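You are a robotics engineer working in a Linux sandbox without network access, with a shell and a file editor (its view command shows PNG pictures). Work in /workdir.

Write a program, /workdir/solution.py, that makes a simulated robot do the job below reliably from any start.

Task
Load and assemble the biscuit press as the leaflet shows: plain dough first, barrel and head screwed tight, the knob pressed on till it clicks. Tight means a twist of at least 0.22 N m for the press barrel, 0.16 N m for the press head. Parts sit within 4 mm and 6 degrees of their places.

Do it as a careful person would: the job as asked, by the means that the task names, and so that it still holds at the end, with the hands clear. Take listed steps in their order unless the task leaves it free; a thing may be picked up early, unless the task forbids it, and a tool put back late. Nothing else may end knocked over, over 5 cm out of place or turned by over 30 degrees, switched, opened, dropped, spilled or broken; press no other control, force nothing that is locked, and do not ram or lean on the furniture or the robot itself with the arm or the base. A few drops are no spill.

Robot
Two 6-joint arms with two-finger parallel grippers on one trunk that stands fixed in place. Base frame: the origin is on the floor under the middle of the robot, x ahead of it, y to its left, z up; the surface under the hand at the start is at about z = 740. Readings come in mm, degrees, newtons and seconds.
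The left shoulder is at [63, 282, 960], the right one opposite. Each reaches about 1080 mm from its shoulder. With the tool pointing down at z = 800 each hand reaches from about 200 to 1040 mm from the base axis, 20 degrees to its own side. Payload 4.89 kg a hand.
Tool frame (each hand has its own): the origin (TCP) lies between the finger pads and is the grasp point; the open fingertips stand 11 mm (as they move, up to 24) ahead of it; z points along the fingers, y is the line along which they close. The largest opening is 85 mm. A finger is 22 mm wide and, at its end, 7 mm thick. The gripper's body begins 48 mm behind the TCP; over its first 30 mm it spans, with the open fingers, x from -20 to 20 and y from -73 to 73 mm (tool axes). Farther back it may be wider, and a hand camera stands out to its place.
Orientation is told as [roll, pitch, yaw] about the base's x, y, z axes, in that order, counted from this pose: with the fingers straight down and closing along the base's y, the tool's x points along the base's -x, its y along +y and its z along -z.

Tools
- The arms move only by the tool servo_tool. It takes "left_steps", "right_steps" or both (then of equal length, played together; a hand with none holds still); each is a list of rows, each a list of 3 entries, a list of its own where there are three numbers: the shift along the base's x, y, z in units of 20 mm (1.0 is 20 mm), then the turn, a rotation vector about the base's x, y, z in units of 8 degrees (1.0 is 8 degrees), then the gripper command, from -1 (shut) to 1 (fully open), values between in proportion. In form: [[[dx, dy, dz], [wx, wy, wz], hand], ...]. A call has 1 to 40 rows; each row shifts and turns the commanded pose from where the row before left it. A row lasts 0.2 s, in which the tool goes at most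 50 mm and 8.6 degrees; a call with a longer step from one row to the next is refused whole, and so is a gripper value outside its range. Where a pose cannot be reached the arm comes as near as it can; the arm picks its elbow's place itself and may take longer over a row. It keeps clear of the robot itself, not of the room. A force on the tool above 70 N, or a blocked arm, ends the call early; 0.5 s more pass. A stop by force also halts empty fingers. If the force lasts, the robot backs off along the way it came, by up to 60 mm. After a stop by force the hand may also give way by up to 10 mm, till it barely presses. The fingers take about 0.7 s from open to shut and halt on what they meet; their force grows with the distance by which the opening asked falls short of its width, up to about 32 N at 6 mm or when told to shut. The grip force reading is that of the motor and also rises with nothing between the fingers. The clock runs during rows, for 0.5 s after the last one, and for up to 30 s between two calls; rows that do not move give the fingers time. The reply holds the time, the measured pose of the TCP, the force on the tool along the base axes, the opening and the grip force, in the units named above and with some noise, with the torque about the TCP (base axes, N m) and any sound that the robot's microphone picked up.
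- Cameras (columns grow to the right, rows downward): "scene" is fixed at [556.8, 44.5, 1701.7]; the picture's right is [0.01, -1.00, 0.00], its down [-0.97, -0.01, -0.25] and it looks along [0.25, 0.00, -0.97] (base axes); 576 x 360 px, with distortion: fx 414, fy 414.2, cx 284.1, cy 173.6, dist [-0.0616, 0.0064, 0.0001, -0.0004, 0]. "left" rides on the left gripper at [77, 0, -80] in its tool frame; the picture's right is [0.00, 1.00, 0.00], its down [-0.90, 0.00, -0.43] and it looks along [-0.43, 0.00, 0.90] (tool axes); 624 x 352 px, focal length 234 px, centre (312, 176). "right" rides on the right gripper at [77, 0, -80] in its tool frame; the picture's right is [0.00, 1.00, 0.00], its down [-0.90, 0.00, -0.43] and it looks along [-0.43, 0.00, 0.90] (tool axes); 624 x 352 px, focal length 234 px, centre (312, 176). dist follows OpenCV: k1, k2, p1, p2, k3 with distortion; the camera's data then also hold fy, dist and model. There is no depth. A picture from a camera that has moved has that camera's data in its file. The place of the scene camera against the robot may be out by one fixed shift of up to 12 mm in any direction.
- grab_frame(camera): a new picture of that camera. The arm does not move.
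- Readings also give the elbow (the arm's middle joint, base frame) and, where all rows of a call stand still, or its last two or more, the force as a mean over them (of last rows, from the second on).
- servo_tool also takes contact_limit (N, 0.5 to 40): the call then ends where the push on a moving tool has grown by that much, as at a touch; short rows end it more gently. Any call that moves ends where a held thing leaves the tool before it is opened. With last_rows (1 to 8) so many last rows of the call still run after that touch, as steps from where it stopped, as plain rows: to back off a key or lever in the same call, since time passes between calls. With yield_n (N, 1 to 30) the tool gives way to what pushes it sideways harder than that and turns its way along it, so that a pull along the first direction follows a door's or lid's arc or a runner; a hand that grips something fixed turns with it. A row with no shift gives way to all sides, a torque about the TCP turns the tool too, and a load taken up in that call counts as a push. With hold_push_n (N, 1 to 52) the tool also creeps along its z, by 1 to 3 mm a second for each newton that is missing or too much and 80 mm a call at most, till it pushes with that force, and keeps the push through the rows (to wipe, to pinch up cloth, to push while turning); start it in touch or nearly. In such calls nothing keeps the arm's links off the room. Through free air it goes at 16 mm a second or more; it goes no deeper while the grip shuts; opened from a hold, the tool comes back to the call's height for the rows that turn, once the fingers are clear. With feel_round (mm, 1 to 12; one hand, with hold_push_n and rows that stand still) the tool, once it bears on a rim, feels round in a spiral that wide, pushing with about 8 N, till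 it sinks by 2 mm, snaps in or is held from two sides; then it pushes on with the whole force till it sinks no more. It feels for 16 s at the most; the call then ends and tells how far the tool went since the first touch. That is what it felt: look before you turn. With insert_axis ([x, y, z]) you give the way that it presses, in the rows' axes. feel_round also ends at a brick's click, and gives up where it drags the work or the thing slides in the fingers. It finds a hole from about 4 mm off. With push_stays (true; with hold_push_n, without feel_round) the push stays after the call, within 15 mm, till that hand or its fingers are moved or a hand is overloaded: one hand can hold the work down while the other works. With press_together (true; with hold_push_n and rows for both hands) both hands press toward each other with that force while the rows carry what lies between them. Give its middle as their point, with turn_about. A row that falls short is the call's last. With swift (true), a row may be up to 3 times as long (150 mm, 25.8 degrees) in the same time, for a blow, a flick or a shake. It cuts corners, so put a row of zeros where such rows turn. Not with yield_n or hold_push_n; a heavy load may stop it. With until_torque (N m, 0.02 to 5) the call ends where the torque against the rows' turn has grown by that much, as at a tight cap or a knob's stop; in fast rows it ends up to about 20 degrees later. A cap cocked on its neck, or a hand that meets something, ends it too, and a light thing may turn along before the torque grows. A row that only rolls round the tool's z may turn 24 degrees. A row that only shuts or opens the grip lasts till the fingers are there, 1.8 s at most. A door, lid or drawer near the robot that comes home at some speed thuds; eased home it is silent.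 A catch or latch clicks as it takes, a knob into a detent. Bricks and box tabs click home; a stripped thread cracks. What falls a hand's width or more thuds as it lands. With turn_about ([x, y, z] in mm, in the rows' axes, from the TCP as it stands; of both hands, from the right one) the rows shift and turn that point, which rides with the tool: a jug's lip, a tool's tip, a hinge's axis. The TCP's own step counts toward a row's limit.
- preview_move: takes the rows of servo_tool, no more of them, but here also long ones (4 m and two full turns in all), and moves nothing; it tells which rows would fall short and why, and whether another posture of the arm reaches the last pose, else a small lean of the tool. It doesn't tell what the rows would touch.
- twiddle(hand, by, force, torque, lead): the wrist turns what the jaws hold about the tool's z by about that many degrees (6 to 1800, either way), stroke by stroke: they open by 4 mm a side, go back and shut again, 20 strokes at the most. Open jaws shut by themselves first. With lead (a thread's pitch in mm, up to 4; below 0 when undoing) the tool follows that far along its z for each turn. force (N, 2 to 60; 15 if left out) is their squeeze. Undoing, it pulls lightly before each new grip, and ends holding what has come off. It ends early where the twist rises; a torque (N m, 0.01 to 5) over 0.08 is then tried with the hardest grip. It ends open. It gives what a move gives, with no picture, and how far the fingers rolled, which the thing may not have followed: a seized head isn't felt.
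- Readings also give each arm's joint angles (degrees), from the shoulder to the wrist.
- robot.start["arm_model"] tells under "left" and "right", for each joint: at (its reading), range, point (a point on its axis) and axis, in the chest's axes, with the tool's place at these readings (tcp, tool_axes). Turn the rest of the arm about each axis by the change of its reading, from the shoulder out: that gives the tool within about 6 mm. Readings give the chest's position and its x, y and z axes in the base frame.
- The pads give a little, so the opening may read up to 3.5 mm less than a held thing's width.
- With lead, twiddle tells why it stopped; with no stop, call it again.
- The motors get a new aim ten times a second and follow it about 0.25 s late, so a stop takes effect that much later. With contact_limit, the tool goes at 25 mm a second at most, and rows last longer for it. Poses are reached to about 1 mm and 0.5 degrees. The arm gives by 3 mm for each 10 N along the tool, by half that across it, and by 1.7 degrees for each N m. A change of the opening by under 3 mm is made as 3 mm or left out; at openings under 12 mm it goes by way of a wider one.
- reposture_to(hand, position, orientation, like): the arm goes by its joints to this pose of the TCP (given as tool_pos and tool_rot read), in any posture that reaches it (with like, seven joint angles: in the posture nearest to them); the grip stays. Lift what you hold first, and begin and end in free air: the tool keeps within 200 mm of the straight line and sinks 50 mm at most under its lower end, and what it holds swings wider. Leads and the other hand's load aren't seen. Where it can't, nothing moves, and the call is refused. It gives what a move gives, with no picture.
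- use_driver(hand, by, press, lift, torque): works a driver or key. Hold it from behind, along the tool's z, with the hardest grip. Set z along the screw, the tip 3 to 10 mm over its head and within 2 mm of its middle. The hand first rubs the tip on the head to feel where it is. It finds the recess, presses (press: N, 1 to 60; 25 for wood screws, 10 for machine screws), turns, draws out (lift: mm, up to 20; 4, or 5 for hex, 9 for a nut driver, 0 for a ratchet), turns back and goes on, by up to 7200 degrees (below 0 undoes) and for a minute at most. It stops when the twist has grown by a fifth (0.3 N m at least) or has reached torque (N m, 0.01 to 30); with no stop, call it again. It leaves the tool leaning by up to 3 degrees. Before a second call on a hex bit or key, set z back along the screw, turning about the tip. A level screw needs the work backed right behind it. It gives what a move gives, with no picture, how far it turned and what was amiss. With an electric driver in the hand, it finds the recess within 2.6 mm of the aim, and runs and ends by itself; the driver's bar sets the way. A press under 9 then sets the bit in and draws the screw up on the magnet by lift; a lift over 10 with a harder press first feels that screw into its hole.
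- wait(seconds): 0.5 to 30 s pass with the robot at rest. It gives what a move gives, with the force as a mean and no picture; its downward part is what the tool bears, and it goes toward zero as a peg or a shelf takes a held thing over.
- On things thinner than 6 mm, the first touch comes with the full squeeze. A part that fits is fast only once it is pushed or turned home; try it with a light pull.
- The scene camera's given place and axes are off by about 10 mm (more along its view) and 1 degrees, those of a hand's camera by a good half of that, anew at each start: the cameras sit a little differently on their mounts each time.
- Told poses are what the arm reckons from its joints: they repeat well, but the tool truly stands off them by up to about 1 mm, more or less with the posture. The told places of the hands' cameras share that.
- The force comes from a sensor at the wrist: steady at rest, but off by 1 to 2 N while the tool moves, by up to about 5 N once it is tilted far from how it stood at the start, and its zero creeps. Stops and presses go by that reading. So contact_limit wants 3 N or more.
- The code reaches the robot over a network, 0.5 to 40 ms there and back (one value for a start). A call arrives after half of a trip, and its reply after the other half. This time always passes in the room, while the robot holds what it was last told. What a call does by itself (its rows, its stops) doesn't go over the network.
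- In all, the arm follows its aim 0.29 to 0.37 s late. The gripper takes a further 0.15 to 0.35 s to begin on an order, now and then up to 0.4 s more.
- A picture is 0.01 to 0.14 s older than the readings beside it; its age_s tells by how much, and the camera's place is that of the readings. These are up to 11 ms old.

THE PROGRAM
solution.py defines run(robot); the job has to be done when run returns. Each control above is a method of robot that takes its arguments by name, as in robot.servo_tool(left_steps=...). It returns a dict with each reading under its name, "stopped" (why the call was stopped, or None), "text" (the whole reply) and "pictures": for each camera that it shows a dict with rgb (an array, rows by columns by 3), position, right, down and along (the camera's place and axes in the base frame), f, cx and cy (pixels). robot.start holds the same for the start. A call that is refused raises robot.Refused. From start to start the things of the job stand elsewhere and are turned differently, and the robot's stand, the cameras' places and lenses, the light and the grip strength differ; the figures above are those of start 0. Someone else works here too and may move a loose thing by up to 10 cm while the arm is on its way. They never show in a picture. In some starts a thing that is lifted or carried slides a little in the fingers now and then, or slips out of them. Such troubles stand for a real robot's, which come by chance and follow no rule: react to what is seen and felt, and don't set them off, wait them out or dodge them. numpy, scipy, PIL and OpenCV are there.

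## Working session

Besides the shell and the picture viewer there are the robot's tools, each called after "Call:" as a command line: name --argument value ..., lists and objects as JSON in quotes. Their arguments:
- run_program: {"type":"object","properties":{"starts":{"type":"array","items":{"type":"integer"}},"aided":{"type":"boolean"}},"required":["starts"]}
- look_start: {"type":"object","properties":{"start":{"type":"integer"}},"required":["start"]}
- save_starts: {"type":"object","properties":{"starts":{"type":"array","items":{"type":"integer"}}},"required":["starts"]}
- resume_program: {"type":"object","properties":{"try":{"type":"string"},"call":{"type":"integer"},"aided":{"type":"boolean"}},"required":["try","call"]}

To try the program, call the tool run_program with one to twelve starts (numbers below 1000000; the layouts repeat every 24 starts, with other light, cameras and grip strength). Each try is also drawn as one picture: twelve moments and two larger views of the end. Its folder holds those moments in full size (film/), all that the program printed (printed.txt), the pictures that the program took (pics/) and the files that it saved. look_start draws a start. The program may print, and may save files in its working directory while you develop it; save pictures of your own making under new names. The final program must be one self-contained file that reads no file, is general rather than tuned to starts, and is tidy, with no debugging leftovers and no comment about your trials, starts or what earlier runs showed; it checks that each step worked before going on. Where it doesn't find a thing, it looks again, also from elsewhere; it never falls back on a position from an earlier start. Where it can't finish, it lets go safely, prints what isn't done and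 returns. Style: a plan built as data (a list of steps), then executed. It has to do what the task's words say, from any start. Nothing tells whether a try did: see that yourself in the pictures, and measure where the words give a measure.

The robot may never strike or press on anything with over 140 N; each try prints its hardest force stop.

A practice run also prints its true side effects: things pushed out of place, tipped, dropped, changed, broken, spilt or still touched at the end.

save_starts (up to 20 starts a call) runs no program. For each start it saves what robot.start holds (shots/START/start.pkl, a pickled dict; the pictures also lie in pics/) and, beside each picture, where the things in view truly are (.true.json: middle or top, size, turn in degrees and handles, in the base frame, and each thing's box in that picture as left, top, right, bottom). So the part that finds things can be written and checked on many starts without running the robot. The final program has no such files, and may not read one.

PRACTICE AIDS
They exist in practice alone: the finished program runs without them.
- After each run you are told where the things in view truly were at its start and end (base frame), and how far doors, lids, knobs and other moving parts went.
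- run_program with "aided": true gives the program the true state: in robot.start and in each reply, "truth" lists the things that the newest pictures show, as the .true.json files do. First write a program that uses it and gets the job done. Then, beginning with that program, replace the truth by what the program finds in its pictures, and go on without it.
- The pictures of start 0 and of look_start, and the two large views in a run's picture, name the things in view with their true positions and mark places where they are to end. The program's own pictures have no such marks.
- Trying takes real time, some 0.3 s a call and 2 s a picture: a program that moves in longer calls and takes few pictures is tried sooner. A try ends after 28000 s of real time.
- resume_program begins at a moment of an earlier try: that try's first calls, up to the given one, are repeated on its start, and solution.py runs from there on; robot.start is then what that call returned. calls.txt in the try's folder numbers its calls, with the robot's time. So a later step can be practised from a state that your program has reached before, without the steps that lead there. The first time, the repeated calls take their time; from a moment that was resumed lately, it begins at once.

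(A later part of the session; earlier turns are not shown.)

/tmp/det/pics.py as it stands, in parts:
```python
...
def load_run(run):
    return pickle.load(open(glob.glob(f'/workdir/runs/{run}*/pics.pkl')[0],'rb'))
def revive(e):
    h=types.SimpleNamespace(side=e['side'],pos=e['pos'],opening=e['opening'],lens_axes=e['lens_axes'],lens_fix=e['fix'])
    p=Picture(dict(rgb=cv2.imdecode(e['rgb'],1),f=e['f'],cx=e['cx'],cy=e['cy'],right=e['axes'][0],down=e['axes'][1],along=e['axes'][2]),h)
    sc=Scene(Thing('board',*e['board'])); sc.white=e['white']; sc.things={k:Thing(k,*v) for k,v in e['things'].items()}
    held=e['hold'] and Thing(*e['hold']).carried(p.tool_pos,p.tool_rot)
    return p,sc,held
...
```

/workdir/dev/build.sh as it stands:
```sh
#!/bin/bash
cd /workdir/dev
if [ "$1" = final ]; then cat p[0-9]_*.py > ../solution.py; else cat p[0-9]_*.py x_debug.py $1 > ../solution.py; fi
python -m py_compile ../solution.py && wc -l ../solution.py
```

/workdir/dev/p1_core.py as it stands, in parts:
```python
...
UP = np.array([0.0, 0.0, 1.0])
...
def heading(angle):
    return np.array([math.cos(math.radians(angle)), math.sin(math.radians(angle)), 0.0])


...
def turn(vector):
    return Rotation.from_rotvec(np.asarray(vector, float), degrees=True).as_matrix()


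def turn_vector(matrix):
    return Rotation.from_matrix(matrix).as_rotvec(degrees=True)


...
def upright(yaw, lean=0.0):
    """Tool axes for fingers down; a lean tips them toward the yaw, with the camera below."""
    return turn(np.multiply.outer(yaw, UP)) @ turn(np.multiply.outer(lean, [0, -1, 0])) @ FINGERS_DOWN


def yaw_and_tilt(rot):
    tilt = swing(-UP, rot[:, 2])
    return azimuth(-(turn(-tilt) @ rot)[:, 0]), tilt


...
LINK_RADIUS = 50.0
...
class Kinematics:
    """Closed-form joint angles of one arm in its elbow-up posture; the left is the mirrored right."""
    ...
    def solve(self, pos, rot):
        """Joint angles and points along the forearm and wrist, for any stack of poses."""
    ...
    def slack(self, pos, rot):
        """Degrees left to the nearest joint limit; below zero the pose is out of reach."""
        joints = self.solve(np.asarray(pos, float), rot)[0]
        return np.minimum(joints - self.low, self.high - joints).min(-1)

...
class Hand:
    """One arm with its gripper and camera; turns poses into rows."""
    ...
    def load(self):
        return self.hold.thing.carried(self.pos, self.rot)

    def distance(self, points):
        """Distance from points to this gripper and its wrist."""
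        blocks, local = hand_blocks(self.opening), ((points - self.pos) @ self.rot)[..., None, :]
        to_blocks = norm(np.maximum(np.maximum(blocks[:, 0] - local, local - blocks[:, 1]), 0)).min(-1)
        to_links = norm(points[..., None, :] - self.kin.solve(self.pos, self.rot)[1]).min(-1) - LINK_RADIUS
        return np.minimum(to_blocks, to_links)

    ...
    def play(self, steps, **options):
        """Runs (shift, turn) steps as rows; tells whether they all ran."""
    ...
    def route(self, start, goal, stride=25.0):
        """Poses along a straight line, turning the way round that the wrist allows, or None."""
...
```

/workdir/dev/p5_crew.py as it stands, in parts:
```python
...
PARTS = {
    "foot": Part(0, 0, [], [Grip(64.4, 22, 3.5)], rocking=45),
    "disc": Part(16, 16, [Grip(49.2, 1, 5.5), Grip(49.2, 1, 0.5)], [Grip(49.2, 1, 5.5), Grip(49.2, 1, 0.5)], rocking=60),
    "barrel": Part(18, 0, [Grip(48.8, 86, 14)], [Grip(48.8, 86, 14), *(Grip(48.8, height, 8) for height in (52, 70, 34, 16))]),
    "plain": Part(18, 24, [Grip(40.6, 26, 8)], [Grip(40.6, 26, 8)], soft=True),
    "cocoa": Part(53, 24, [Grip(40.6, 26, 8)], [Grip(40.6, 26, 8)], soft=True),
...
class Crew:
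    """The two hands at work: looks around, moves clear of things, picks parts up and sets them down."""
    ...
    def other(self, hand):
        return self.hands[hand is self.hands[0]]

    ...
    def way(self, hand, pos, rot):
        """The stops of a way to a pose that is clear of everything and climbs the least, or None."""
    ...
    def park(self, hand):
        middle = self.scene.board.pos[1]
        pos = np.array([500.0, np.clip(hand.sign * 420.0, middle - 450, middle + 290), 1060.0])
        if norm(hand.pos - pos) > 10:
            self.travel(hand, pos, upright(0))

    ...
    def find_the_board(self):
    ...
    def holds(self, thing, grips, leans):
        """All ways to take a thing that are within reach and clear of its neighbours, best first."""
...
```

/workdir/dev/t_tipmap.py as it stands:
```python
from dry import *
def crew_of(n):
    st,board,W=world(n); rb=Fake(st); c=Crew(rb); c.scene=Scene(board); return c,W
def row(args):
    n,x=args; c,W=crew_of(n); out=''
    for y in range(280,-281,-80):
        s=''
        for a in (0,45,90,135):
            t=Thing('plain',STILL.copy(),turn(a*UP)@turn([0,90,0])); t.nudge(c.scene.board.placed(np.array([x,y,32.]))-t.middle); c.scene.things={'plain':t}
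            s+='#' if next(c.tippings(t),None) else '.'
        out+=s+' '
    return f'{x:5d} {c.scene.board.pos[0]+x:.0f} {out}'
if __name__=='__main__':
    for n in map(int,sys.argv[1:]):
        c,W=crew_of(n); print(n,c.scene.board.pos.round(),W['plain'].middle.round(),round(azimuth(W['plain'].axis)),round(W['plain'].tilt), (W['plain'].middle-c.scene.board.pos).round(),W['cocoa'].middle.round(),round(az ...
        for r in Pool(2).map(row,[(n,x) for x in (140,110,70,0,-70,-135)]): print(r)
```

Call:
run_program --starts '[264,265,266,267,268,269,270,271,272,273,274,275]' --aided true

```text
start 264: the program ran to its end; ended at 1292 s after 852 calls; force stops 0; side effects: none; picture: runs/098_start264/film.png
truly, at the start (base frame, mm): biscuit press foot middle [757.0, 8.0, 765.0], turned 174.0 degrees; star disc middle [859.0, 270.0, 793.0], turned -92.0 degrees; plain dough log middle [930.0, 83.0, 769.0], turned -39.0 degrees; cocoa dough log middle [675.0, -147.0, 769.0], turned -2.0 degrees; press piston middle [922.0, -167.0, 765.0], turned -106.0 degrees; press rod middle [857.0, 200.0, 813.0], turned -92.0 degrees; press barrel middle [761.0, 142.0, 776.0], turned 52.0 degrees; press head middle [892.0, -44.0, 765.0], turned -43.0 degrees; press knob middle [846.0, -151.0, 764.0], turned -56.0 degrees; beech holder middle [858.0, 240.0, 772.0], turned -92.0 degrees; green prep board middle [813.0, 81.0, 746.0], turned -92.0 degrees
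truly, at the end (base frame, mm): biscuit press foot middle [761.0, 11.0, 765.0], turned 124.0 degrees; press piston middle [761.0, 12.0, 853.0], turned -146.0 degrees; press rod middle [762.0, 12.0, 907.0], turned -93.0 degrees; press barrel middle [761.0, 11.0, 820.0], turned 168.0 degrees; press head middle [761.0, 11.0, 874.0], turned 126.0 degrees; press knob middle [762.0, 12.0, 963.0], turned 58.0 degrees
truly, parts that move: door turns from 0 (shut) to 100 (open) degrees: 0 at the start, 0 to 0 on the way, 0 at the end
done: stand the foot within reach
done: lay the disc in the foot
done: screw the barrel on
barrel tightened with 0.41 N m
done: tighten the barrel
done: load the plain dough
done: load the cocoa dough
put the piston in: the piston is not between the fingers
done: put the piston in
done: screw the head on
head tightened with 0.24 N m
done: tighten the head
done: put the rod in
done: press the knob on

start 265: the program ran to its end; ended at 1671 s after 1155 calls; force stops 0; side effects: none; picture: runs/098_start265/film.png
truly, at the start (base frame, mm): biscuit press foot middle [890.0, -54.0, 765.0], turned 135.0 degrees; star disc middle [898.0, 172.0, 793.0], turned -91.0 degrees; plain dough log middle [963.0, 157.0, 769.0], turned 99.0 degrees; cocoa dough log middle [764.0, -30.0, 769.0], turned -63.0 degrees; press piston middle [781.0, -251.0, 765.0], turned -105.0 degrees; press rod middle [897.0, 102.0, 813.0], turned -91.0 degrees; press barrel middle [817.0, 53.0, 802.0], turned -91.0 degrees; press head middle [930.0, -314.0, 765.0], turned -80.0 degrees; press knob middle [844.0, -277.0, 764.0], turned -75.0 degrees
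truly, at the end (base frame, mm): biscuit press foot middle [758.0, -34.0, 765.0], turned 126.0 degrees; press rod middle [758.0, -33.0, 907.0], turned -102.0 degrees; press barrel middle [758.0, -34.0, 820.0], turned 41.0 degrees; press head middle [758.0, -34.0, 874.0], turned 114.0 degrees; press knob middle [758.0, -33.0, 963.0], turned 163.0 degrees; door middle [250.0, 622.0, 999.0], turned to 0.0 degrees (shut 0.0, open 100.0)
truly, parts that move: door turns from 0 (shut) to 100 (open) degrees: 0 at the start, 0 to 0 on the way, 0 at the end; door lever turns from 0 (shut) to 40 (open) degrees: -0 at the start, -0 to -0 on the way, -0 at the end
stand the foot within reach: the foot is not between the fingers
done: stand the foot within reach
done: lay the disc in the foot
done: screw the barrel on
barrel tightened with 0.36 N m
done: tighten the barrel
done: load the plain dough
done: load the cocoa dough
done: put the piston in
screw the head on: the head is not between the fingers
done: screw the head on
head tightened with 0.27 N m
done: tighten the head
put the rod in: the rod is not between the fingers
put the rod in: the rod is not in the press
done: put the rod in
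done: press the knob on

start 266: the program ran to its end; ended at 2121 s after 1540 calls; force stops 0; side effects: none; picture: runs/098_start266/film.png
truly, at the start (base frame, mm): biscuit press foot middle [779.0, -33.0, 765.0], turned -21.0 degrees; star disc middle [854.0, 237.0, 793.0], turned -93.0 degrees; plain dough log middle [669.0, -38.0, 769.0], turned 25.0 degrees; cocoa dough log middle [673.0, -204.0, 769.0], turned -22.0 degrees; press piston middle [772.0, -137.0, 765.0], turned -19.0 degrees; press rod middle [851.0, 167.0, 813.0], turned -93.0 degrees; press barrel middle [768.0, 121.0, 802.0], turned -93.0 degrees; press head middle [907.0, 3.0, 765.0], turned -141.0 degrees; press knob middle [811.0, -246.0, 764.0], turned 17.0 degrees; green prep board middle [805.0, 49.0, 746.0], turned -93.0 degrees
truly, at the end (base frame, mm): biscuit press foot middle [779.0, -1.0, 765.0], turned -23.0 degrees; press rod middle [778.0, -2.0, 907.0], turned -93.0 degrees; press barrel middle [779.0, -1.0, 820.0], turned -153.0 degrees; press head middle [779.0, -1.0, 874.0], turned 57.0 degrees; press knob middle [778.0, -2.0, 963.0], turned -158.0 degrees; door lever middle [489.0, 672.0, 1021.0], turned to -0.0 degrees (shut 0.0, open 40.0)
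truly, parts that move: door lever turns from 0 (shut) to 40 (open) degrees: -0 at the start, -0 to -0 on the way, -0 at the end
done: stand the foot within reach
done: lay the disc in the foot
screw the barrel on: the barrel is not between the fingers
screw the barrel on: the barrel takes no thread
done: screw the barrel on
barrel tightened with 0.34 N m
done: tighten the barrel
done: load the plain dough
load the cocoa dough: the cocoa is not between the fingers
load the cocoa dough: the cocoa is not in the press
done: load the cocoa dough
put the piston in: the piston is not between the fingers
done: put the piston in
screw the head on: the head is not between the fingers
done: screw the head on
head tightened with 0.27 N m
done: tighten the head
done: put the rod in
press the knob on: the knob is not between the fingers
done: press the knob on

start 267: the program ran to its end; ended at 1471 s after 1010 calls; force stops 0; side effects: none; picture: runs/098_start267/film.png
truly, at the start (base frame, mm): biscuit press foot middle [844.0, -47.0, 765.0], turned -91.0 degrees; star disc middle [887.0, 182.0, 793.0], turned -91.0 degrees; plain dough log middle [965.0, -69.0, 769.0], turned -92.0 degrees; cocoa dough log middle [726.0, 6.0, 769.0], turned -122.0 degrees; press piston middle [753.0, -92.0, 765.0], turned 93.0 degrees; press rod middle [886.0, 112.0, 813.0], turned -91.0 degrees; press barrel middle [805.0, 63.0, 802.0], turned -91.0 degrees; press head middle [974.0, 7.0, 765.0], turned -55.0 degrees; press knob middle [910.0, -285.0, 764.0], turned -25.0 degrees; beech holder middle [887.0, 152.0, 772.0], turned -91.0 degrees; green prep board middle [844.0, -7.0, 746.0], turned -91.0 degrees
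truly, at the end (base frame, mm): biscuit press foot middle [746.0, 4.0, 765.0], turned -120.0 degrees; press rod middle [746.0, 4.0, 907.0], turned -91.0 degrees; press barrel middle [746.0, 4.0, 820.0], turned 20.0 degrees; press head middle [746.0, 4.0, 874.0], turned 138.0 degrees; press knob middle [746.0, 4.0, 963.0], turned -143.0 degrees; door middle [250.0, 622.0, 999.0], turned to 0.0 degrees (shut 0.0, open 100.0)
truly, parts that move: door turns from 0 (shut) to 100 (open) degrees: 0 at the start, 0 to 0 on the way, 0 at the end
done: stand the foot within reach
done: lay the disc in the foot
done: screw the barrel on
barrel tightened with 0.36 N m
done: tighten the barrel
done: load the plain dough
done: load the cocoa dough
done: put the piston in
screw the head on: the head is not between the fingers
done: screw the head on
head tightened with 0.26 N m
done: tighten the head
done: put the rod in
press the knob on: the knob is not between the fingers
done: press the knob on

start 268: the program ran to its end; ended at 2609 s after 1668 calls; force stops 0; side effects: none; picture: runs/098_start268/film.png
truly, at the start (base frame, mm): biscuit press foot middle [858.0, 40.0, 765.0], turned 114.0 degrees; star disc middle [837.0, 240.0, 793.0], turned -90.0 degrees; plain dough log middle [700.0, 133.0, 769.0], turned -90.0 degrees; cocoa dough log middle [687.0, -245.0, 769.0], turned 135.0 degrees; press piston middle [918.0, -127.0, 765.0], turned 54.0 degrees; press rod middle [837.0, 170.0, 813.0], turned -90.0 degrees; press barrel middle [751.0, 58.0, 776.0], turned -27.0 degrees; press head middle [702.0, -74.0, 765.0], turned 85.0 degrees; press knob middle [763.0, -269.0, 758.0], turned 176.0 degrees; beech holder middle [837.0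, 210.0, 772.0], turned -90.0 degrees; door lever middle [489.0, 672.0, 1021.0], turned to -0.0 degrees (shut 0.0, open 40.0); green prep board middle [797.0, 50.0, 746.0], turned -90.0 degrees
truly, at the end (base frame, mm): biscuit press foot middle [758.0, 33.0, 765.0], turned 106.0 degrees; press rod middle [758.0, 33.0, 907.0], turned -91.0 degrees; press barrel middle [758.0, 33.0, 820.0], turned -40.0 degrees; press head middle [758.0, 33.0, 874.0], turned -163.0 degrees; press knob middle [758.0, 33.0, 963.0], turned -49.0 degrees; door lever middle [489.0, 672.0, 1021.0], turned to -0.0 degrees (shut 0.0, open 40.0)
truly, parts that move: door lever turns from 0 (shut) to 40 (open) degrees: -0 at the start, -0 to -0 on the way, -0 at the end; door turns from 0 (shut) to 100 (open) degrees: 0 at the start, 0 to 0 on the way, 0 at the end
stand the foot within reach: the barrel is not between the fingers
done: stand the foot within reach
done: lay the disc in the foot
screw the barrel on: the barrel is not between the fingers
screw the barrel on: the barrel is not between the fingers
screw the barrel on: the barrel takes no thread
done: screw the barrel on
barrel tightened with 0.31 N m
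done: tighten the barrel
done: load the plain dough
done: load the cocoa dough
put the piston in: the piston is not between the fingers
done: put the piston in
screw the head on: the head is not between the fingers
screw the head on: the head takes no thread
screw the head on: the head is not between the fingers
done: screw the head on
head tightened with 0.22 N m
done: tighten the head
done: put the rod in
press the knob on: the knob is not between the fingers
done: press the knob on

start 269: the program ran to its end; ended at 2196 s after 1595 calls; force stops 0; side effects: none; picture: runs/098_start269/film.png
truly, at the start (base frame, mm): biscuit press foot middle [804.0, -121.0, 765.0], turned 120.0 degrees; star disc middle [865.0, 157.0, 793.0], turned -92.0 degrees; plain dough log middle [741.0, 183.0, 769.0], turned 105.0 degrees; cocoa dough log middle [927.0, -281.0, 769.0], turned 159.0 degrees; press piston middle [926.0, -174.0, 765.0], turned 51.0 degrees; press rod middle [862.0, 87.0, 813.0], turned -92.0 degrees; press barrel middle [774.0, 17.0, 776.0], turned -2.0 degrees; press head middle [695.0, -212.0, 765.0], turned 178.0 degrees; press knob middle [857.0, -264.0, 764.0], turned 146.0 degrees; beech holder middle [864.0, 127.0, 772.0], turned -92.0 degrees; door lever middle [489.0, 622.0, 1021.0], turned to -0.0 degrees (shut 0.0, open 40.0)
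truly, at the end (base frame, mm): biscuit press foot middle [717.0, -92.0, 765.0], turned 105.0 degrees; press piston middle [717.0, -92.0, 853.0], turned 77.0 degrees; press rod middle [717.0, -92.0, 907.0], turned -123.0 degrees; press barrel middle [717.0, -92.0, 820.0], turned 145.0 degrees; press head middle [717.0, -92.0, 874.0], turned 14.0 degrees; press knob middle [717.0, -91.0, 963.0], turned -104.0 degrees; door lever middle [489.0, 622.0, 1021.0], turned to -0.0 degrees (shut 0.0, open 40.0)
truly, parts that move: door lever turns from 0 (shut) to 40 (open) degrees: -0 at the start, -0 to -0 on the way, -0 at the end; door turns from 0 (shut) to 100 (open) degrees: 0 at the start, 0 to 0 on the way, 0 at the end
done: stand the foot within reach
done: lay the disc in the foot
screw the barrel on: the barrel is not between the fingers
screw the barrel on: the barrel has shifted in the fingers
screw the barrel on: the barrel takes no thread
screw the barrel on: the barrel is not between the fingers
screw the barrel on: the barrel is not between the fingers
done: screw the barrel on
barrel tightened with 0.44 N m
done: tighten the barrel
done: load the plain dough
done: load the cocoa dough
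put the piston in: the piston is not between the fingers
put the piston in: the piston is not in the press
done: put the piston in
done: screw the head on
head tightened with 0.28 N m
done: tighten the head
put the rod in: the rod is not between the fingers
done: put the rod in
done: press the knob on

start 270: the program ran to its end; ended at 1717 s after 1225 calls; force stops 0; side effects: none; picture: runs/098_start270/film.png
truly, at the start (base frame, mm): biscuit press foot middle [873.0, 53.0, 765.0], turned -109.0 degrees; star disc middle [845.0, 235.0, 793.0], turned -90.0 degrees; plain dough log middle [849.0, 334.0, 769.0], turned -84.0 degrees; cocoa dough log middle [686.0, -16.0, 769.0], turned -53.0 degrees; press piston middle [722.0, -105.0, 765.0], turned 106.0 degrees; press rod middle [845.0, 165.0, 813.0], turned -90.0 degrees; press barrel middle [777.0, -5.0, 777.0], turned 17.0 degrees; press head middle [673.0, 152.0, 765.0], turned 124.0 degrees; press knob middle [868.0, -241.0, 764.0], turned 149.0 degrees; door lever middle [489.0, 672.0, 1021.0], turned to -0.0 degrees (shut 0.0, open 40.0); beech holder middle [845.0, 205.0, 772.0], turned -90.0 degrees
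truly, at the end (base frame, mm): biscuit press foot middle [745.0, 52.0, 765.0], turned -125.0 degrees; press rod middle [745.0, 53.0, 907.0], turned -90.0 degrees; press barrel middle [745.0, 52.0, 820.0], turned -112.0 degrees; press head middle [745.0, 52.0, 874.0], turned -81.0 degrees; press knob middle [745.0, 53.0, 963.0], turned -151.0 degrees; door lever middle [489.0, 672.0, 1021.0], turned to -0.0 degrees (shut 0.0, open 40.0)
truly, parts that move: door lever turns from 0 (shut) to 40 (open) degrees: -0 at the start, -0 to -0 on the way, -0 at the end; door turns from 0 (shut) to 100 (open) degrees: 0 at the start, 0 to 0 on the way, 0 at the end
stand the foot within reach: the barrel is not between the fingers
done: stand the foot within reach
done: lay the disc in the foot
screw the barrel on: the barrel takes no thread
done: screw the barrel on
barrel tightened with 0.45 N m
done: tighten the barrel
done: load the plain dough
done: load the cocoa dough
done: put the piston in
done: screw the head on
head tightened with 0.27 N m
done: tighten the head
done: put the rod in
press the knob on: the knob is not between the fingers
done: press the knob on

start 271: the program ran to its end; ended at 1334 s after 913 calls; force stops 0; side effects: none; picture: runs/098_start271/film.png
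truly, at the start (base frame, mm): biscuit press foot middle [868.0, 98.0, 765.0], turned 103.0 degrees; star disc middle [848.0, 348.0, 793.0], turned -89.0 degrees; plain dough log middle [751.0, 384.0, 769.0], turned 31.0 degrees; cocoa dough log middle [690.0, -31.0, 769.0], turned -4.0 degrees; press piston middle [676.0, 102.0, 765.0], turned -158.0 degrees; press rod middle [849.0, 278.0, 813.0], turned -89.0 degrees; press barrel middle [770.0, 227.0, 802.0], turned -89.0 degrees; press head middle [677.0, 191.0, 765.0], turned 58.0 degrees; press knob middle [850.0, -87.0, 764.0], turned -45.0 degrees; door lever middle [489.0, 772.0, 1021.0], turned to -0.0 degrees (shut 0.0, open 40.0); beech holder middle [849.0, 318.0, 772.0], turned -89.0 degrees
truly, at the end (base frame, mm): biscuit press foot middle [774.0, 7.0, 765.0], turned 99.0 degrees; press piston middle [774.0, 7.0, 853.0], turned -154.0 degrees; press rod middle [774.0, 7.0, 907.0], turned -88.0 degrees; press barrel middle [774.0, 7.0, 820.0], turned 47.0 degrees; press head middle [774.0, 7.0, 874.0], turned -152.0 degrees; press knob middle [774.0, 8.0, 963.0], turned 82.0 degrees; door lever middle [489.0, 772.0, 1021.0], turned to -0.0 degrees (shut 0.0, open 40.0)
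truly, parts that move: door lever turns from 0 (shut) to 40 (open) degrees: -0 at the start, -0 to -0 on the way, -0 at the end; door turns from 0 (shut) to 100 (open) degrees: 0 at the start, 0 to 0 on the way, 0 at the end
done: stand the foot within reach
lay the disc in the foot: the disc is not between the fingers
done: lay the disc in the foot
done: screw the barrel on
tighten the barrel: the steadying hand has not got the press
barrel tightened with 0.37 N m
done: tighten the barrel
done: load the plain dough
done: load the cocoa dough
done: put the piston in
done: screw the head on
head tightened with 0.27 N m
done: tighten the head
done: put the rod in
done: press the knob on

start 272: the program ran to its end; ended at 1798 s after 1191 calls; force stops 0; side effects: none; picture: runs/098_start272/film.png
truly, at the start (base frame, mm): biscuit press foot middle [857.0, 36.0, 765.0], turned -93.0 degrees; star disc middle [908.0, 264.0, 793.0], turned -93.0 degrees; plain dough log middle [772.0, 338.0, 769.0], turned 166.0 degrees; cocoa dough log middle [816.0, -140.0, 769.0], turned -23.0 degrees; press piston middle [738.0, -198.0, 765.0], turned 46.0 degrees; press rod middle [905.0, 194.0, 813.0], turned -93.0 degrees; press barrel middle [820.0, 131.0, 776.0], turned 97.0 degrees; press head middle [763.0, 30.0, 765.0], turned -99.0 degrees; press knob middle [913.0, -174.0, 764.0], turned 29.0 degrees; green prep board middle [859.0, 76.0, 746.0], turned -93.0 degrees; beech holder middle [907.0, 234.0, 772.0], turned -93.0 degrees
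truly, at the end (base frame, mm): biscuit press foot middle [770.0, 5.0, 765.0], turned -98.0 degrees; press rod middle [770.0, 5.0, 907.0], turned -94.0 degrees; press barrel middle [770.0, 5.0, 820.0], turned -69.0 degrees; press head middle [770.0, 5.0, 874.0], turned 20.0 degrees; press knob middle [770.0, 5.0, 963.0], turned 171.0 degrees; door middle [250.0, 672.0, 999.0], turned to 0.0 degrees (shut 0.0, open 100.0)
truly, parts that move: door turns from 0 (shut) to 100 (open) degrees: 0 at the start, 0 to 0 on the way, 0 at the end
done: stand the foot within reach
done: lay the disc in the foot
done: screw the barrel on
barrel tightened with 0.35 N m
done: tighten the barrel
done: load the plain dough
done: load the cocoa dough
put the piston in: the piston is not between the fingers
put the piston in: the piston is not between the fingers
done: put the piston in
screw the head on: the head is not between the fingers
done: screw the head on
head tightened with 0.28 N m
done: tighten the head
done: put the rod in
press the knob on: the knob is not between the fingers
done: press the knob on

start 273: the program ran to its end; ended at 1397 s after 972 calls; force stops 0; side effects: none; picture: runs/098_start273/film.png
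truly, at the start (base frame, mm): biscuit press foot middle [870.0, -45.0, 765.0], turned -69.0 degrees; star disc middle [834.0, 228.0, 793.0], turned -89.0 degrees; plain dough log middle [679.0, 136.0, 769.0], turned -9.0 degrees; cocoa dough log middle [695.0, 41.0, 769.0], turned -171.0 degrees; press piston middle [709.0, -95.0, 765.0], turned 4.0 degrees; press rod middle [835.0, 158.0, 813.0], turned -89.0 degrees; press barrel middle [756.0, 107.0, 802.0], turned -89.0 degrees; press head middle [935.0, 150.0, 765.0], turned -135.0 degrees; press knob middle [826.0, -318.0, 752.0], turned -152.0 degrees; beech holder middle [835.0, 198.0, 772.0], turned -89.0 degrees; green prep board middle [797.0, 38.0, 746.0], turned -89.0 degrees
truly, at the end (base frame, mm): biscuit press foot middle [775.0, -4.0, 765.0], turned -99.0 degrees; press rod middle [775.0, -3.0, 907.0], turned -74.0 degrees; press barrel middle [775.0, -4.0, 820.0], turned 27.0 degrees; press head middle [775.0, -4.0, 874.0], turned -11.0 degrees; press knob middle [774.0, -3.0, 963.0], turned -144.0 degrees
truly, parts that move: door turns from 0 (shut) to 100 (open) degrees: 0 at the start, 0 to 0 on the way, 0 at the end
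done: stand the foot within reach
done: lay the disc in the foot
done: screw the barrel on
barrel tightened with 0.34 N m
done: tighten the barrel
done: load the plain dough
done: load the cocoa dough
done: put the piston in
screw the head on: the head is not between the fingers
done: screw the head on
head tightened with 0.23 N m
done: tighten the head
done: put the rod in
press the knob on: the knob is not between the fingers
done: press the knob on

start 274: the program ran to its end; ended at 2825 s after 1662 calls; force stops 0; side effects: none; picture: runs/098_start274/film.png
truly, at the start (base frame, mm): biscuit press foot middle [861.0, 6.0, 765.0], turned 106.0 degrees; star disc middle [847.0, 224.0, 793.0], turned -90.0 degrees; plain dough log middle [690.0, -93.0, 769.0], turned -15.0 degrees; cocoa dough log middle [710.0, 30.0, 769.0], turned 179.0 degrees; press piston middle [758.0, -150.0, 765.0], turned 167.0 degrees; press rod middle [846.0, 154.0, 813.0], turned -90.0 degrees; press barrel middle [766.0, 104.0, 802.0], turned -90.0 degrees; press head middle [935.0, -196.0, 765.0], turned -87.0 degrees; press knob middle [864.0, -202.0, 764.0], turned 1.0 degrees; beech holder middle [846.0, 194.0, 772.0], turned -90.0 degrees; green prep board middle [805.0, 34.0, 746.0], turned -90.0 degrees
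truly, at the end (base frame, mm): biscuit press foot middle [778.0, -19.0, 765.0], turned 86.0 degrees; press rod middle [1061.0, 163.0, 745.0], turned -2.0 degrees; press barrel middle [778.0, -19.0, 820.0], turned 46.0 degrees; press head middle [778.0, -19.0, 874.0], turned 106.0 degrees; press knob middle [865.0, -202.0, 764.0], turned 1.0 degrees; door lever middle [489.0, 672.0, 1021.0], turned to -0.0 degrees (shut 0.0, open 40.0)
truly, parts that move: door turns from 0 (shut) to 100 (open) degrees: 0 at the start, 0 to 0 on the way, 0 at the end; door lever turns from 0 (shut) to 40 (open) degrees: -0 at the start, -0 to -0 on the way, -0 at the end
stand the foot within reach: the foot is not between the fingers
done: stand the foot within reach
done: lay the disc in the foot
done: screw the barrel on
barrel tightened with 0.36 N m
done: tighten the barrel
done: load the plain dough
done: load the cocoa dough
put the piston in: the piston is not between the fingers
done: put the piston in
screw the head on: the head is not between the fingers
done: screw the head on
head tightened with 0.29 N m
done: tighten the head
put the rod in: the rod is not between the fingers
put the rod in: the rod is not in the press
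put the rod in: the rod is not in the press
put the rod in: the rod is not in the press
put the rod in: the rod is not in the press
put the rod in: the rod is not in the press
put the rod in: the rod is not in the press
put the rod in: the rod is not in the press
NOT DONE: put the rod in
NOT DONE: press the knob on

start 275: the program ran to its end; ended at 1741 s after 1207 calls; force stops 3, the hardest at 158 N; side effects: press board is still touched; picture: runs/098_start275/film.png
truly, at the start (base frame, mm): biscuit press foot middle [805.0, 55.0, 765.0], turned -90.0 degrees; star disc middle [845.0, 285.0, 793.0], turned -90.0 degrees; plain dough log middle [723.0, 278.0, 769.0], turned -93.0 degrees; cocoa dough log middle [709.0, -67.0, 769.0], turned 107.0 degrees; press piston middle [926.0, 9.0, 765.0], turned -31.0 degrees; press rod middle [845.0, 215.0, 813.0], turned -90.0 degrees; press barrel middle [845.0, 145.0, 776.0], turned 82.0 degrees; press head middle [692.0, 38.0, 765.0], turned -46.0 degrees; press knob middle [869.0, -110.0, 764.0], turned 8.0 degrees; beech holder middle [845.0, 255.0, 772.0], turned -90.0 degrees; green prep board middle [805.0, 95.0, 746.0], turned -90.0 degrees
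truly, at the end (base frame, mm): biscuit press foot middle [850.0, 26.0, 765.0], turned -104.0 degrees; press piston middle [774.0, 202.0, 768.0], turned -65.0 degrees; press rod middle [918.0, 235.0, 813.0], turned -93.0 degrees; press barrel middle [850.0, 26.0, 820.0], turned -93.0 degrees; press head middle [760.0, 59.0, 765.0], turned -48.0 degrees; press knob middle [931.0, -95.0, 764.0], turned 7.0 degrees; green prep board middle [881.0, 111.0, 746.0], turned -92.0 degrees; beech holder middle [918.0, 275.0, 772.0], turned -91.0 degrees; door lever middle [489.0, 722.0, 1021.0], turned to -0.0 degrees (shut 0.0, open 40.0); biscuit press leaflet middle [1139.0, 15.0, 873.0], turned -92.0 degrees
truly, parts that move: door turns from 0 (shut) to 100 (open) degrees: 0 at the start, 0 to 0 on the way, 0 at the end; door lever turns from 0 (shut) to 40 (open) degrees: -0 at the start, -0 to -0 on the way, -0 at the end
done: stand the foot within reach
lay the disc in the foot: the disc is not between the fingers
done: lay the disc in the foot
screw the barrel on: the barrel is not between the fingers
screw the barrel on: the barrel takes no thread
done: screw the barrel on
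barrel tightened with 0.37 N m
done: tighten the barrel
done: load the plain dough
done: load the cocoa dough
put the piston in: the piston is not between the fingers
put the piston in: the left hand has no free way to [731. 166. 827.]
put the piston in: the right hand does not get to [692. 186. 851.]
put the piston in: the right hand met something on its way
while drawing back: the left hand met something on its way
while drawing back: the right hand cannot reach [751. 140. 843.]
put the piston in: the right hand has no free way to [ 694.  -56. 1080.]
while drawing back: the right hand cannot reach [770. 126. 816.]
put the piston in: the right hand has no free way to [ 694.  -56. 1080.]
while drawing back: the right hand cannot reach [770. 127. 816.]
put the piston in: the right hand has no free way to [ 694.  -56. 1080.]
while drawing back: the right hand cannot reach [770. 127. 816.]
put the piston in: the right hand has no free way to [ 694.  -56. 1080.]
while drawing back: the right hand cannot reach [770. 127. 816.]
NOT DONE: put the piston in
NOT DONE: screw the head on
NOT DONE: tighten the head
NOT DONE: put the rod in
NOT DONE: press the knob on
while drawing back: the right hand has no free way to [ 500. -356. 1060.]
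```

```bash
cd /workdir; awk '/DROP piston/{f=1} f' runs/098_start275/log.txt | grep -v "hold_push" | cut -c1-230 | head -60
```

```text
[989 t1368] ## DROP piston [808.27, 6.85, 913.3] 0
[990 t1370]     r 1 [0.0, 0.0, 0.0] {} [803.9, 4.1, 938.7] F [1.5, -0.9, -0.2] T 0.06 w 31.4 0.1  ['heard: thud']
[993 t1374] !! TROUBLE <run_path>.Trouble: the piston is not between the fingers
[997 t1380] survey
[1003 t1386]   truth moved press piston [925.0, 9.0, 808.0] [841.0, -8.0, 768.0] 126
[1052 t1481] search piston [147] 2 [841.0, -6.0, 768.0] err [0.1, 1.8, 0.2] tilt 122.2/126 m=0.83 0.7s
[1052 t1481] shove piston
[1056 t1499]     r 18 [0.0, 0.0, -70.0] {'contact_limit': 4} [812.0, -56.9, 784.2] F [2.0, 0.3, -0.6] T 0.17 w 0.0 28.1  []
[1057 t1502]     r 11 [15.0, 25.98, 0.0] {'contact_limit': 6} [827.0, -30.4, 784.8] F [0.7, -1.5, 2.2] T 0.19 w 0.0 28.0  []
[1063 t1510]   truth moved press piston [841.0, -8.0, 768.0] [848.0, -4.0, 768.0] 125
[1067 t1518] search piston [149] 2 [849.0, -3.0, 768.0] err [0.7, 1.4, 0.2] tilt 122.0/125 m=0.82 0.6s
[1072 t1530] pick piston left [851.77, 4.14, 785.68] yaw 65 slant 47 lean 75.0 open 50.0 cost 128.23
[1076 t1535]     l 10 [0.31, 0.06, -36.02] {'contact_limit': 5} [851.6, 3.0, 785.1] F [-0.9, 1.4, 2.4] T 0.27 w 50.3 0.1  []
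[1091 t1548]   load piston pic 153 seen-exp [0.0, 0.0, 0.0] [0.0, 0.0, -0.0] true-exp [0.57, 0.69, 0.21] 125 col 0.94 sq 37.6
[1091 t1548] picked w 42.2 in hand [4.08, -0.0, 21.2] [-0.97, 0.0, -0.26]
[1091 t1548] !! TROUBLE <run_path>.Trouble: the left hand has no free way to [731. 166. 827.]
[1099 t1564]   load piston pic 154 seen-exp [0.0, 0.0, 0.0] [0.0, 0.0, -0.0] true-exp [1.28, 0.54, -0.73] 78 col 0.91 sq 37.2
[1102 t1570]     l 9 [0.0, 0.0, -32.43] {'contact_limit': 4} [724.3, 169.7, 800.7] F [-1.8, -0.1, 1.6] T 0.0 w 42.2 37.6  []
[1103 t1572]     l 7 [0.0, 0.0, -12.23] {'contact_limit': 3} [724.1, 169.9, 792.1] F [-1.9, -0.5, 2.0] T 0.0 w 42.2 37.1 in row 7 (left hand): the force on the tool changed by as much as w []
[1105 t1574]     l 2 [0.0, 0.0, -3.73] {'contact_limit': 3} [724.1, 169.8, 792.1] F [-2.3, -0.2, 2.9] T 0.01 w 42.2 37.2 in row 2 (left hand): the force on the tool changed by as much as w []
[1108 t1579] set down piston [727.57, 167.64, 771.0] 75.05
[1109 t1580] survey
[1115 t1589]   truth moved press piston [718.0, 173.0, 817.0] [703.0, 180.0, 768.0] 126
[1160 t1679] search piston [165] 2 [701.0, 180.0, 768.0] err [-1.9, 0.3, -0.1] tilt 122.4/126 m=0.52 3.7s
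[1175 t1705] !! TROUBLE <run_path>.Trouble: the right hand does not get to [692. 186. 851.]
[1179 t1710] survey
[1182 t1714]     r 4 [-94.32, -89.46, 40.0] {} [750.6, 139.5, 818.2] F [45.8, -0.1, -40.2] T -1.44 w 82.5 0.0 in row 3 (right hand): the arm was blocked (arm near the robot's bo []
[1182 t1714] !! TROUBLE <run_path>.Trouble: the right hand met something on its way
[1183 t1715]     l 4 [0.0, 0.0, 25.0] {} [498.1, 383.9, 1066.6] F [-1.9, -0.1, 0.8] T 0.0 w 85.1 0.1 in row 3 (right hand): the force on the tool passed its limit at 13 []
[1184 t1716]     l 1 [0.0, 0.0, 0.0] {} [501.0, 383.9, 1064.6] F [-1.1, -0.3, 1.4] T -0.01 w 85.1 0.1 in row 1 (right hand): the force on the tool passed its limit at 15 []
[1185 t1717]     l 4 [0.0, 0.0, 0.0] {} [497.2, 383.2, 1067.3] F [-2.7, 0.3, 0.9] T -0.01 w 85.1 0.0 in row 3 (right hand): the force on the tool passed its limit at 11 []
[1186 t1720] survey
[1186 t1720] !! TROUBLE <run_path>.Trouble: the right hand has no free way to [ 694.  -56. 1080.]
[1190 t1724] survey
[1192 t1726] !! TROUBLE <run_path>.Trouble: the right hand has no free way to [ 694.  -56. 1080.]
[1195 t1729] survey
[1197 t1730] !! TROUBLE <run_path>.Trouble: the right hand has no free way to [ 694.  -56. 1080.]
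[1200 t1734] survey
[1202 t1736] !! TROUBLE <run_path>.Trouble: the right hand has no free way to [ 694.  -56. 1080.]
[1205 t1739] == end put the piston in False cpu 63s
```

View /workdir/runs/098_start275/film.png

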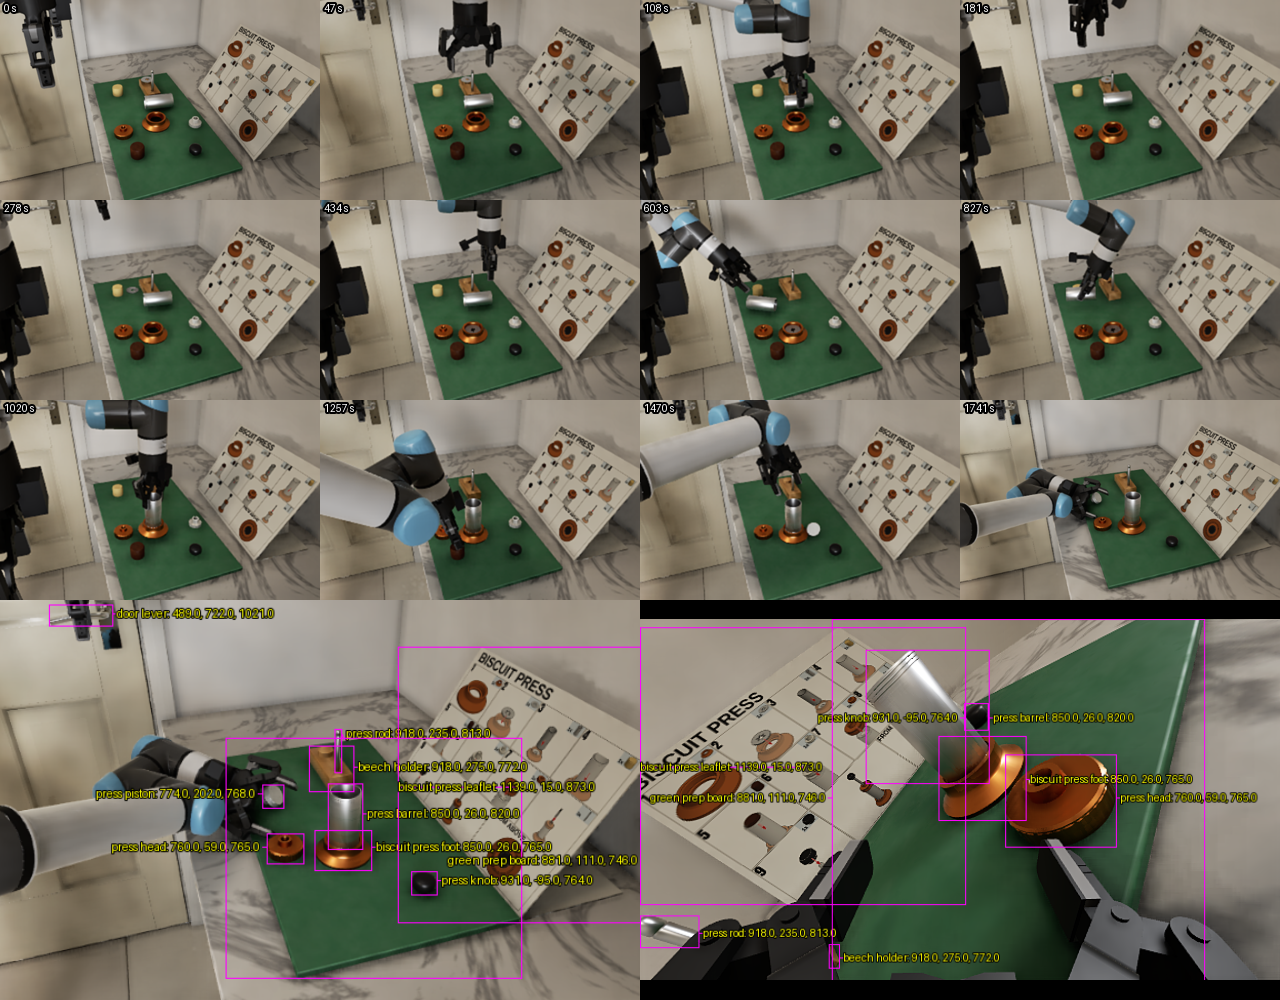

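```bash
cd /workdir/dev; cat > /tmp/k.py <<'E'
from t_tipmap import *
from pics import revive,load_run
import pickle
st=pickle.load(open('/workdir/runs/098_start275/start.pkl','rb'))
print(np.array(st['arm_model']['right']['range']).tolist(), st['arm_model']['right']['at'], st['right_joint angles'])
k=Kinematics(st,'right'); print(k.low,k.high)
P=load_run('098_start275')
c,W=crew_of(275)
for h in c.hands: h.kin=Kinematics(st,h.side)
print(len(P),[(e['n'],e['side']) for e in P[-4:]])
e=P[166]; p,sc,_=revive(e); c.scene=sc; c.fitted=e['fitted']; c.site=e['site']
t=sc.things['piston']; print(t.middle,t.axis)
hs=c.holds(t,PARTS['piston'].moving,np.arange(-135,136,15))
for h in hs[:12]: print(h.hand.side,h.lean,h.pos.round(),h.rot[:,2].round(2),round(yaw_and_tilt(h.rot)[0]),round(h.cost),h.hand.kin.solve(h.pos+70*UP,h.rot)[0].round())
E
PYTHONPATH=.:$PYTHONPATH python /tmp/k.py; sed -n '1158,1186p' ../runs/098_start275/calls.txt | tr '\n' ';'
```

```text
[[-170.0, 170.0], [-95.0, 112.0], [0.0, 0.0], [2.0, 164.0], [-66.0, 273.0], [-170.0, 170.0], [-175.0, 175.0]] [14.74, 5.49, 0.0, 91.38, 96.85, 89.97, 14.73] [14.7, 5.5, 0.0, 91.4, 96.8, 90.0, 14.7]
[ -30.  -91.   16.  -62.   12. -171.] [166. 108. 160. 269. 166. 171.]
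167 [(1147, 'right'), (1151, 'right'), (1157, 'left'), (1160, 'left')]
[701.79033256 179.94289347 768.25197999] [-0.7225516   0.4425804  -0.53107606]
right 60.0 [693. 185. 782.] [ 0.75 -0.46 -0.47] 149 77 [  49.   68.   50.  136.  151. -110.]
left -75.0 [695. 184. 786.] [ 0.62 -0.38 -0.68] -31 84 [  1.  35. 119. 197.  68. -22.]
left 75.0 [695. 184. 786.] [ 0.62 -0.38 -0.68] 149 86 [  1.  35. 119. 197.  68. 158.]
right -75.0 [695. 184. 786.] [ 0.62 -0.38 -0.68] -31 88 [ 46.  63.  50. 126. 136.  72.]
right 75.0 [695. 184. 786.] [ 0.62 -0.38 -0.68] 149 90 [  46.   63.   50.  126.  136. -108.]
left -90.0 [699. 182. 789.] [ 0.45 -0.28 -0.85] -31 99 [  4.  30. 112. 172.  76. -24.]
left 90.0 [699. 182. 789.] [ 0.45 -0.28 -0.85] 149 101 [  4.  30. 112. 172.  76. 156.]
right -90.0 [699. 182. 789.] [ 0.45 -0.28 -0.85] -31 103 [ 43.  61.  47. 118. 121.  71.]
right 90.0 [699. 182. 789.] [ 0.45 -0.28 -0.85] 149 105 [  43.   61.   47.  118.  121. -109.]
left -105.0 [703. 179. 791.] [ 0.25 -0.15 -0.96] -31 113 [  7.  30. 102. 147.  83. -24.]
left 105.0 [703. 179. 791.] [ 0.25 -0.15 -0.96] 149 116 [  7.  30. 102. 147.  83. 156.]
right -105.0 [703. 179. 791.] [ 0.25 -0.15 -0.96] -31 118 [ 39.  61.  42. 109. 106.  69.]
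1158 1677.8 s servo_tool;1159 1678.7 s servo_tool;1160 1678.7 s grab_frame;1161 1684.9 s servo_tool;1162 1687.0 s servo_tool;1163 1690.1 s servo_tool;1164 1696.0 s servo_tool;1165 1696.9 s servo_tool;1166 1697.7 s servo_tool;1167 1698.6 s servo_tool;1168 1699.4 s servo_tool;1169 1700.3 s servo_tool;1170 1701.1 s servo_tool;1171 1702.0 s servo_tool;1172 1702.8 s servo_tool;1173 1703.7 s servo_tool;1174 1704.6 s servo_tool;1175 1705.4 s servo_tool;1176 1706.9 s servo_tool;1177 1707.7 s servo_tool;1178 1709.2 s servo_tool;1179 1710.5 s servo_tool;1180 1711.3 s servo_tool;1181 1712.2 s servo_tool;1182 1714.1 s servo_tool;1183 1715.1 s servo_tool;1184 1715.7 s servo_tool;1185 1716.6 s servo_tool;1186 1719.7 s servo_tool;
```

```bash
cd /workdir/dev; cat > x_t7.py <<'E'
def go(c):
    t=c.scene.things['piston']; h=[h for h in c.holds(t,PARTS['piston'].moving,np.arange(-135,136,15)) if h.hand.side=='right'][0]; hand=h.hand
    _t=Hand.take
    def take(s,rep):
        _t(s,rep)
        if s is hand: print(s.pos.round(),s.rot[:,2].round(2),np.round(rep['right_joint angles']),s.kin.solve(s.pos,s.rot)[0].round(),s.force,'|'.join(l for l in rep['text'].splitlines() if not l.startswith(('left_','right_','time','chest')))[:330])
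    Hand.take=take
    c.park(c.other(hand)); hand.asked=h.opening; stops=c.way(hand,h.pos+70*UP,h.rot); print([(p.round(),r[:,2].round(2)) for p,r in stops])
    for stop in stops:
        path=hand.route((hand.pos,hand.rot),stop,40); turns = turn_vector(path[1][1:] @ path[1][:-1].transpose(0, 2, 1)); steps=list(zip(np.diff(path[0], axis=0), turns))
        for k in range(0,len(steps),5): hand.play(steps[k:k+5])
    print('goal',stop[0].round(),stop[1][:,2].round(2),hand.kin.solve(*stop)[0].round())
    r=hand.robot.r.preview_move(right_steps=[[[0,0,2],[0,0,0],1]]); print(r['text'][:400] if isinstance(r,dict) else r)
E
python res.py 098_start275 1160 6 x_t7.py
```

```text
2238 ../solution.py
```

Call:
resume_program --try "098_start275" --call 1160 --aided true

```text
start 275: the program ran to its end; ended at 1697 s after 11 calls; force stops 0; side effects: none; picture: runs/099_start275/film.png
truly, at the start (base frame, mm): biscuit press foot middle [805.0, 55.0, 765.0], turned -90.0 degrees; star disc middle [845.0, 285.0, 793.0], turned -90.0 degrees; plain dough log middle [723.0, 278.0, 769.0], turned -93.0 degrees; cocoa dough log middle [709.0, -67.0, 769.0], turned 107.0 degrees; press piston middle [926.0, 9.0, 765.0], turned -31.0 degrees; press rod middle [845.0, 215.0, 813.0], turned -90.0 degrees; press barrel middle [845.0, 145.0, 776.0], turned 82.0 degrees; press head middle [692.0, 38.0, 765.0], turned -46.0 degrees; press knob middle [869.0, -110.0, 764.0], turned 8.0 degrees; beech holder middle [845.0, 255.0, 772.0], turned -90.0 degrees; green prep board middle [805.0, 95.0, 746.0], turned -90.0 degrees
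truly, at the end (base frame, mm): biscuit press foot middle [780.0, 6.0, 765.0], turned -100.0 degrees; press piston middle [703.0, 180.0, 768.0], turned -60.0 degrees; press rod middle [848.0, 219.0, 813.0], turned -89.0 degrees; press barrel middle [780.0, 6.0, 820.0], turned -90.0 degrees; press head middle [692.0, 38.0, 765.0], turned -46.0 degrees; press knob middle [869.0, -110.0, 764.0], turned 8.0 degrees; green prep board middle [805.0, 95.0, 746.0], turned -90.0 degrees; beech holder middle [847.0, 259.0, 772.0], turned -89.0 degrees; door lever middle [489.0, 722.0, 1021.0], turned to -0.0 degrees (shut 0.0, open 40.0)
truly, parts that move: door turns from 0 (shut) to 100 (open) degrees: 0 at the start, 0 to 0 on the way, 0 at the end; door lever turns from 0 (shut) to 40 (open) degrees: -0 at the start, -0 to -0 on the way, -0 at the end
[(array([ 500., -355.,  852.]), array([ 0.01,  0.  , -1.  ])), (array([693., 185., 852.]), array([ 0.75, -0.46, -0.47]))]
[ 499. -355.  886.] [ 0.    0.01 -1.  ] [ -9.   4.   0. 127. 131.  90.  -9.] [ -9.   4. 127. 131.  90.  -9.] [ 0.9 -0.6 -0.2] right joints allow a turn about the tool's z of: [180.0, -160.0]
[ 500. -355.  852.] [ 0.    0.01 -1.  ] [ -9.   8.   0. 130. 137.  90.  -9.] [ -9.   8. 130. 137.  90.  -9.] [ 1.5 -0.9 -0.3] right joints allow a turn about the tool's z of: [180.0, -160.0]
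[ 536. -251.  851.] [ 0.18 -0.11 -0.98] [  8.  14.   0. 126. 149.  98. -21.] [  8.  14. 126. 149.  98. -21.] [ 1.6 -0.6 -0.4] right joints allow a turn about the tool's z of: [190.0, -150.0]
[ 574. -147.  851.] [ 0.35 -0.21 -0.91] [ 23.  24.   0. 116. 155. 109. -37.] [ 23.  24. 116. 155. 109. -37.] [ 1.7 -1.  -0.2] right joints allow a turn about the tool's z of: [210.0, -130.0]
[610. -44. 851.] [ 0.5  -0.31 -0.81] [ 34.  35.   0. 102. 154. 122. -57.] [ 34.  35. 102. 154. 122. -57.] [ 3.4 -0.5 -0.2] right joints allow a turn about the tool's z of: [230.0, -110.0]
[648.  60. 850.] [ 0.63 -0.39 -0.67] [ 42.  48.   0.  83. 149. 136. -80.] [ 42.  48.  83. 149. 135. -79.] [ 3.6 -0.2  0.3] right joints allow a turn about the tool's z of: [250.0, -90.0]
[684. 164. 851.] [ 0.74 -0.45 -0.5 ] [  48.   64.    0.   57.  139.  148. -105.] [  48.   64.   57.  139.  148. -105.] [ 4.3  1.  -0.3] right joints allow a turn about the tool's z of: [280.0, -70.0]
[690. 178. 851.] [ 0.75 -0.46 -0.48] [  48.   67.    0.   52.  137.  150. -108.] [  48.   67.   52.  136.  150. -108.] [ 4.7  0.6 -0.5] right hand out of reach, approached as far as the arm can: row 1 (row 1: the arm would meet the robot's body; short by 8.0 mm and 2.0 degrees)|right joints allow a turn about the tool's z of: [280.0, -60.0]
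goal [693. 185. 852.] [ 0.75 -0.46 -0.47] [  49.   68.   50.  136.  151. -110.]
every row is in reach
```

```bash
cd /workdir/dev; cat > x_t8.py <<'E'
def _run(robot):
    c=Crew(robot); c.find_the_board(); rng=np.random.default_rng(int(c.scene.board.pos[1])+999); out=[]
    for h in c.hands: c.park(h)
    for hand in c.hands:
        n=0
        while n<260:
            pos=rng.uniform([560,-450,770],[1000,450,1000]); d=rng.uniform(0,360); s=rng.uniform(0,88)
            rot=turn(s*heading(d))@upright(rng.uniform(-180,180))
            j,links=hand.kin.solve(pos,rot)
            if hand.kin.slack(pos,rot)<1 or (links[:,2]-LINK_RADIUS).min()<750 or c.other(hand).distance(np.vstack([links,pos])).min()<120: continue
            extreme=j[0]>36 or j[4]>135 or j[4]<35 or j[2]>135 or j[3]>215 or j[3]<30 or j[0]<-15
            if not extreme and rng.random()>0.05: continue
            path=hand.route((hand.pos,hand.rot),(pos,rot),40)
            if path is None: continue
            k=np.unique(np.linspace(0,len(path[0])-1,14).round().astype(int)); P,R=path[0][k],path[1][k]
            rows=[[(a/20).tolist(),(b/8).tolist(),1.0] for a,b in zip(np.diff(P,axis=0),turn_vector(R[1:]@R[:-1].transpose(0,2,1)))]
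            r=robot.r.preview_move(**{hand.side+'_steps':rows}); n+=1
            out.append((hand.side,P,R,hand.kin.solve(P,R)[0],r['text']))
    pickle.dump(out,open('prev.pkl','wb')); print(len(out),sum('every row' in o[-1] for o in out))
E
./build.sh x_t8.py
```

```text
2226 ../solution.py
```

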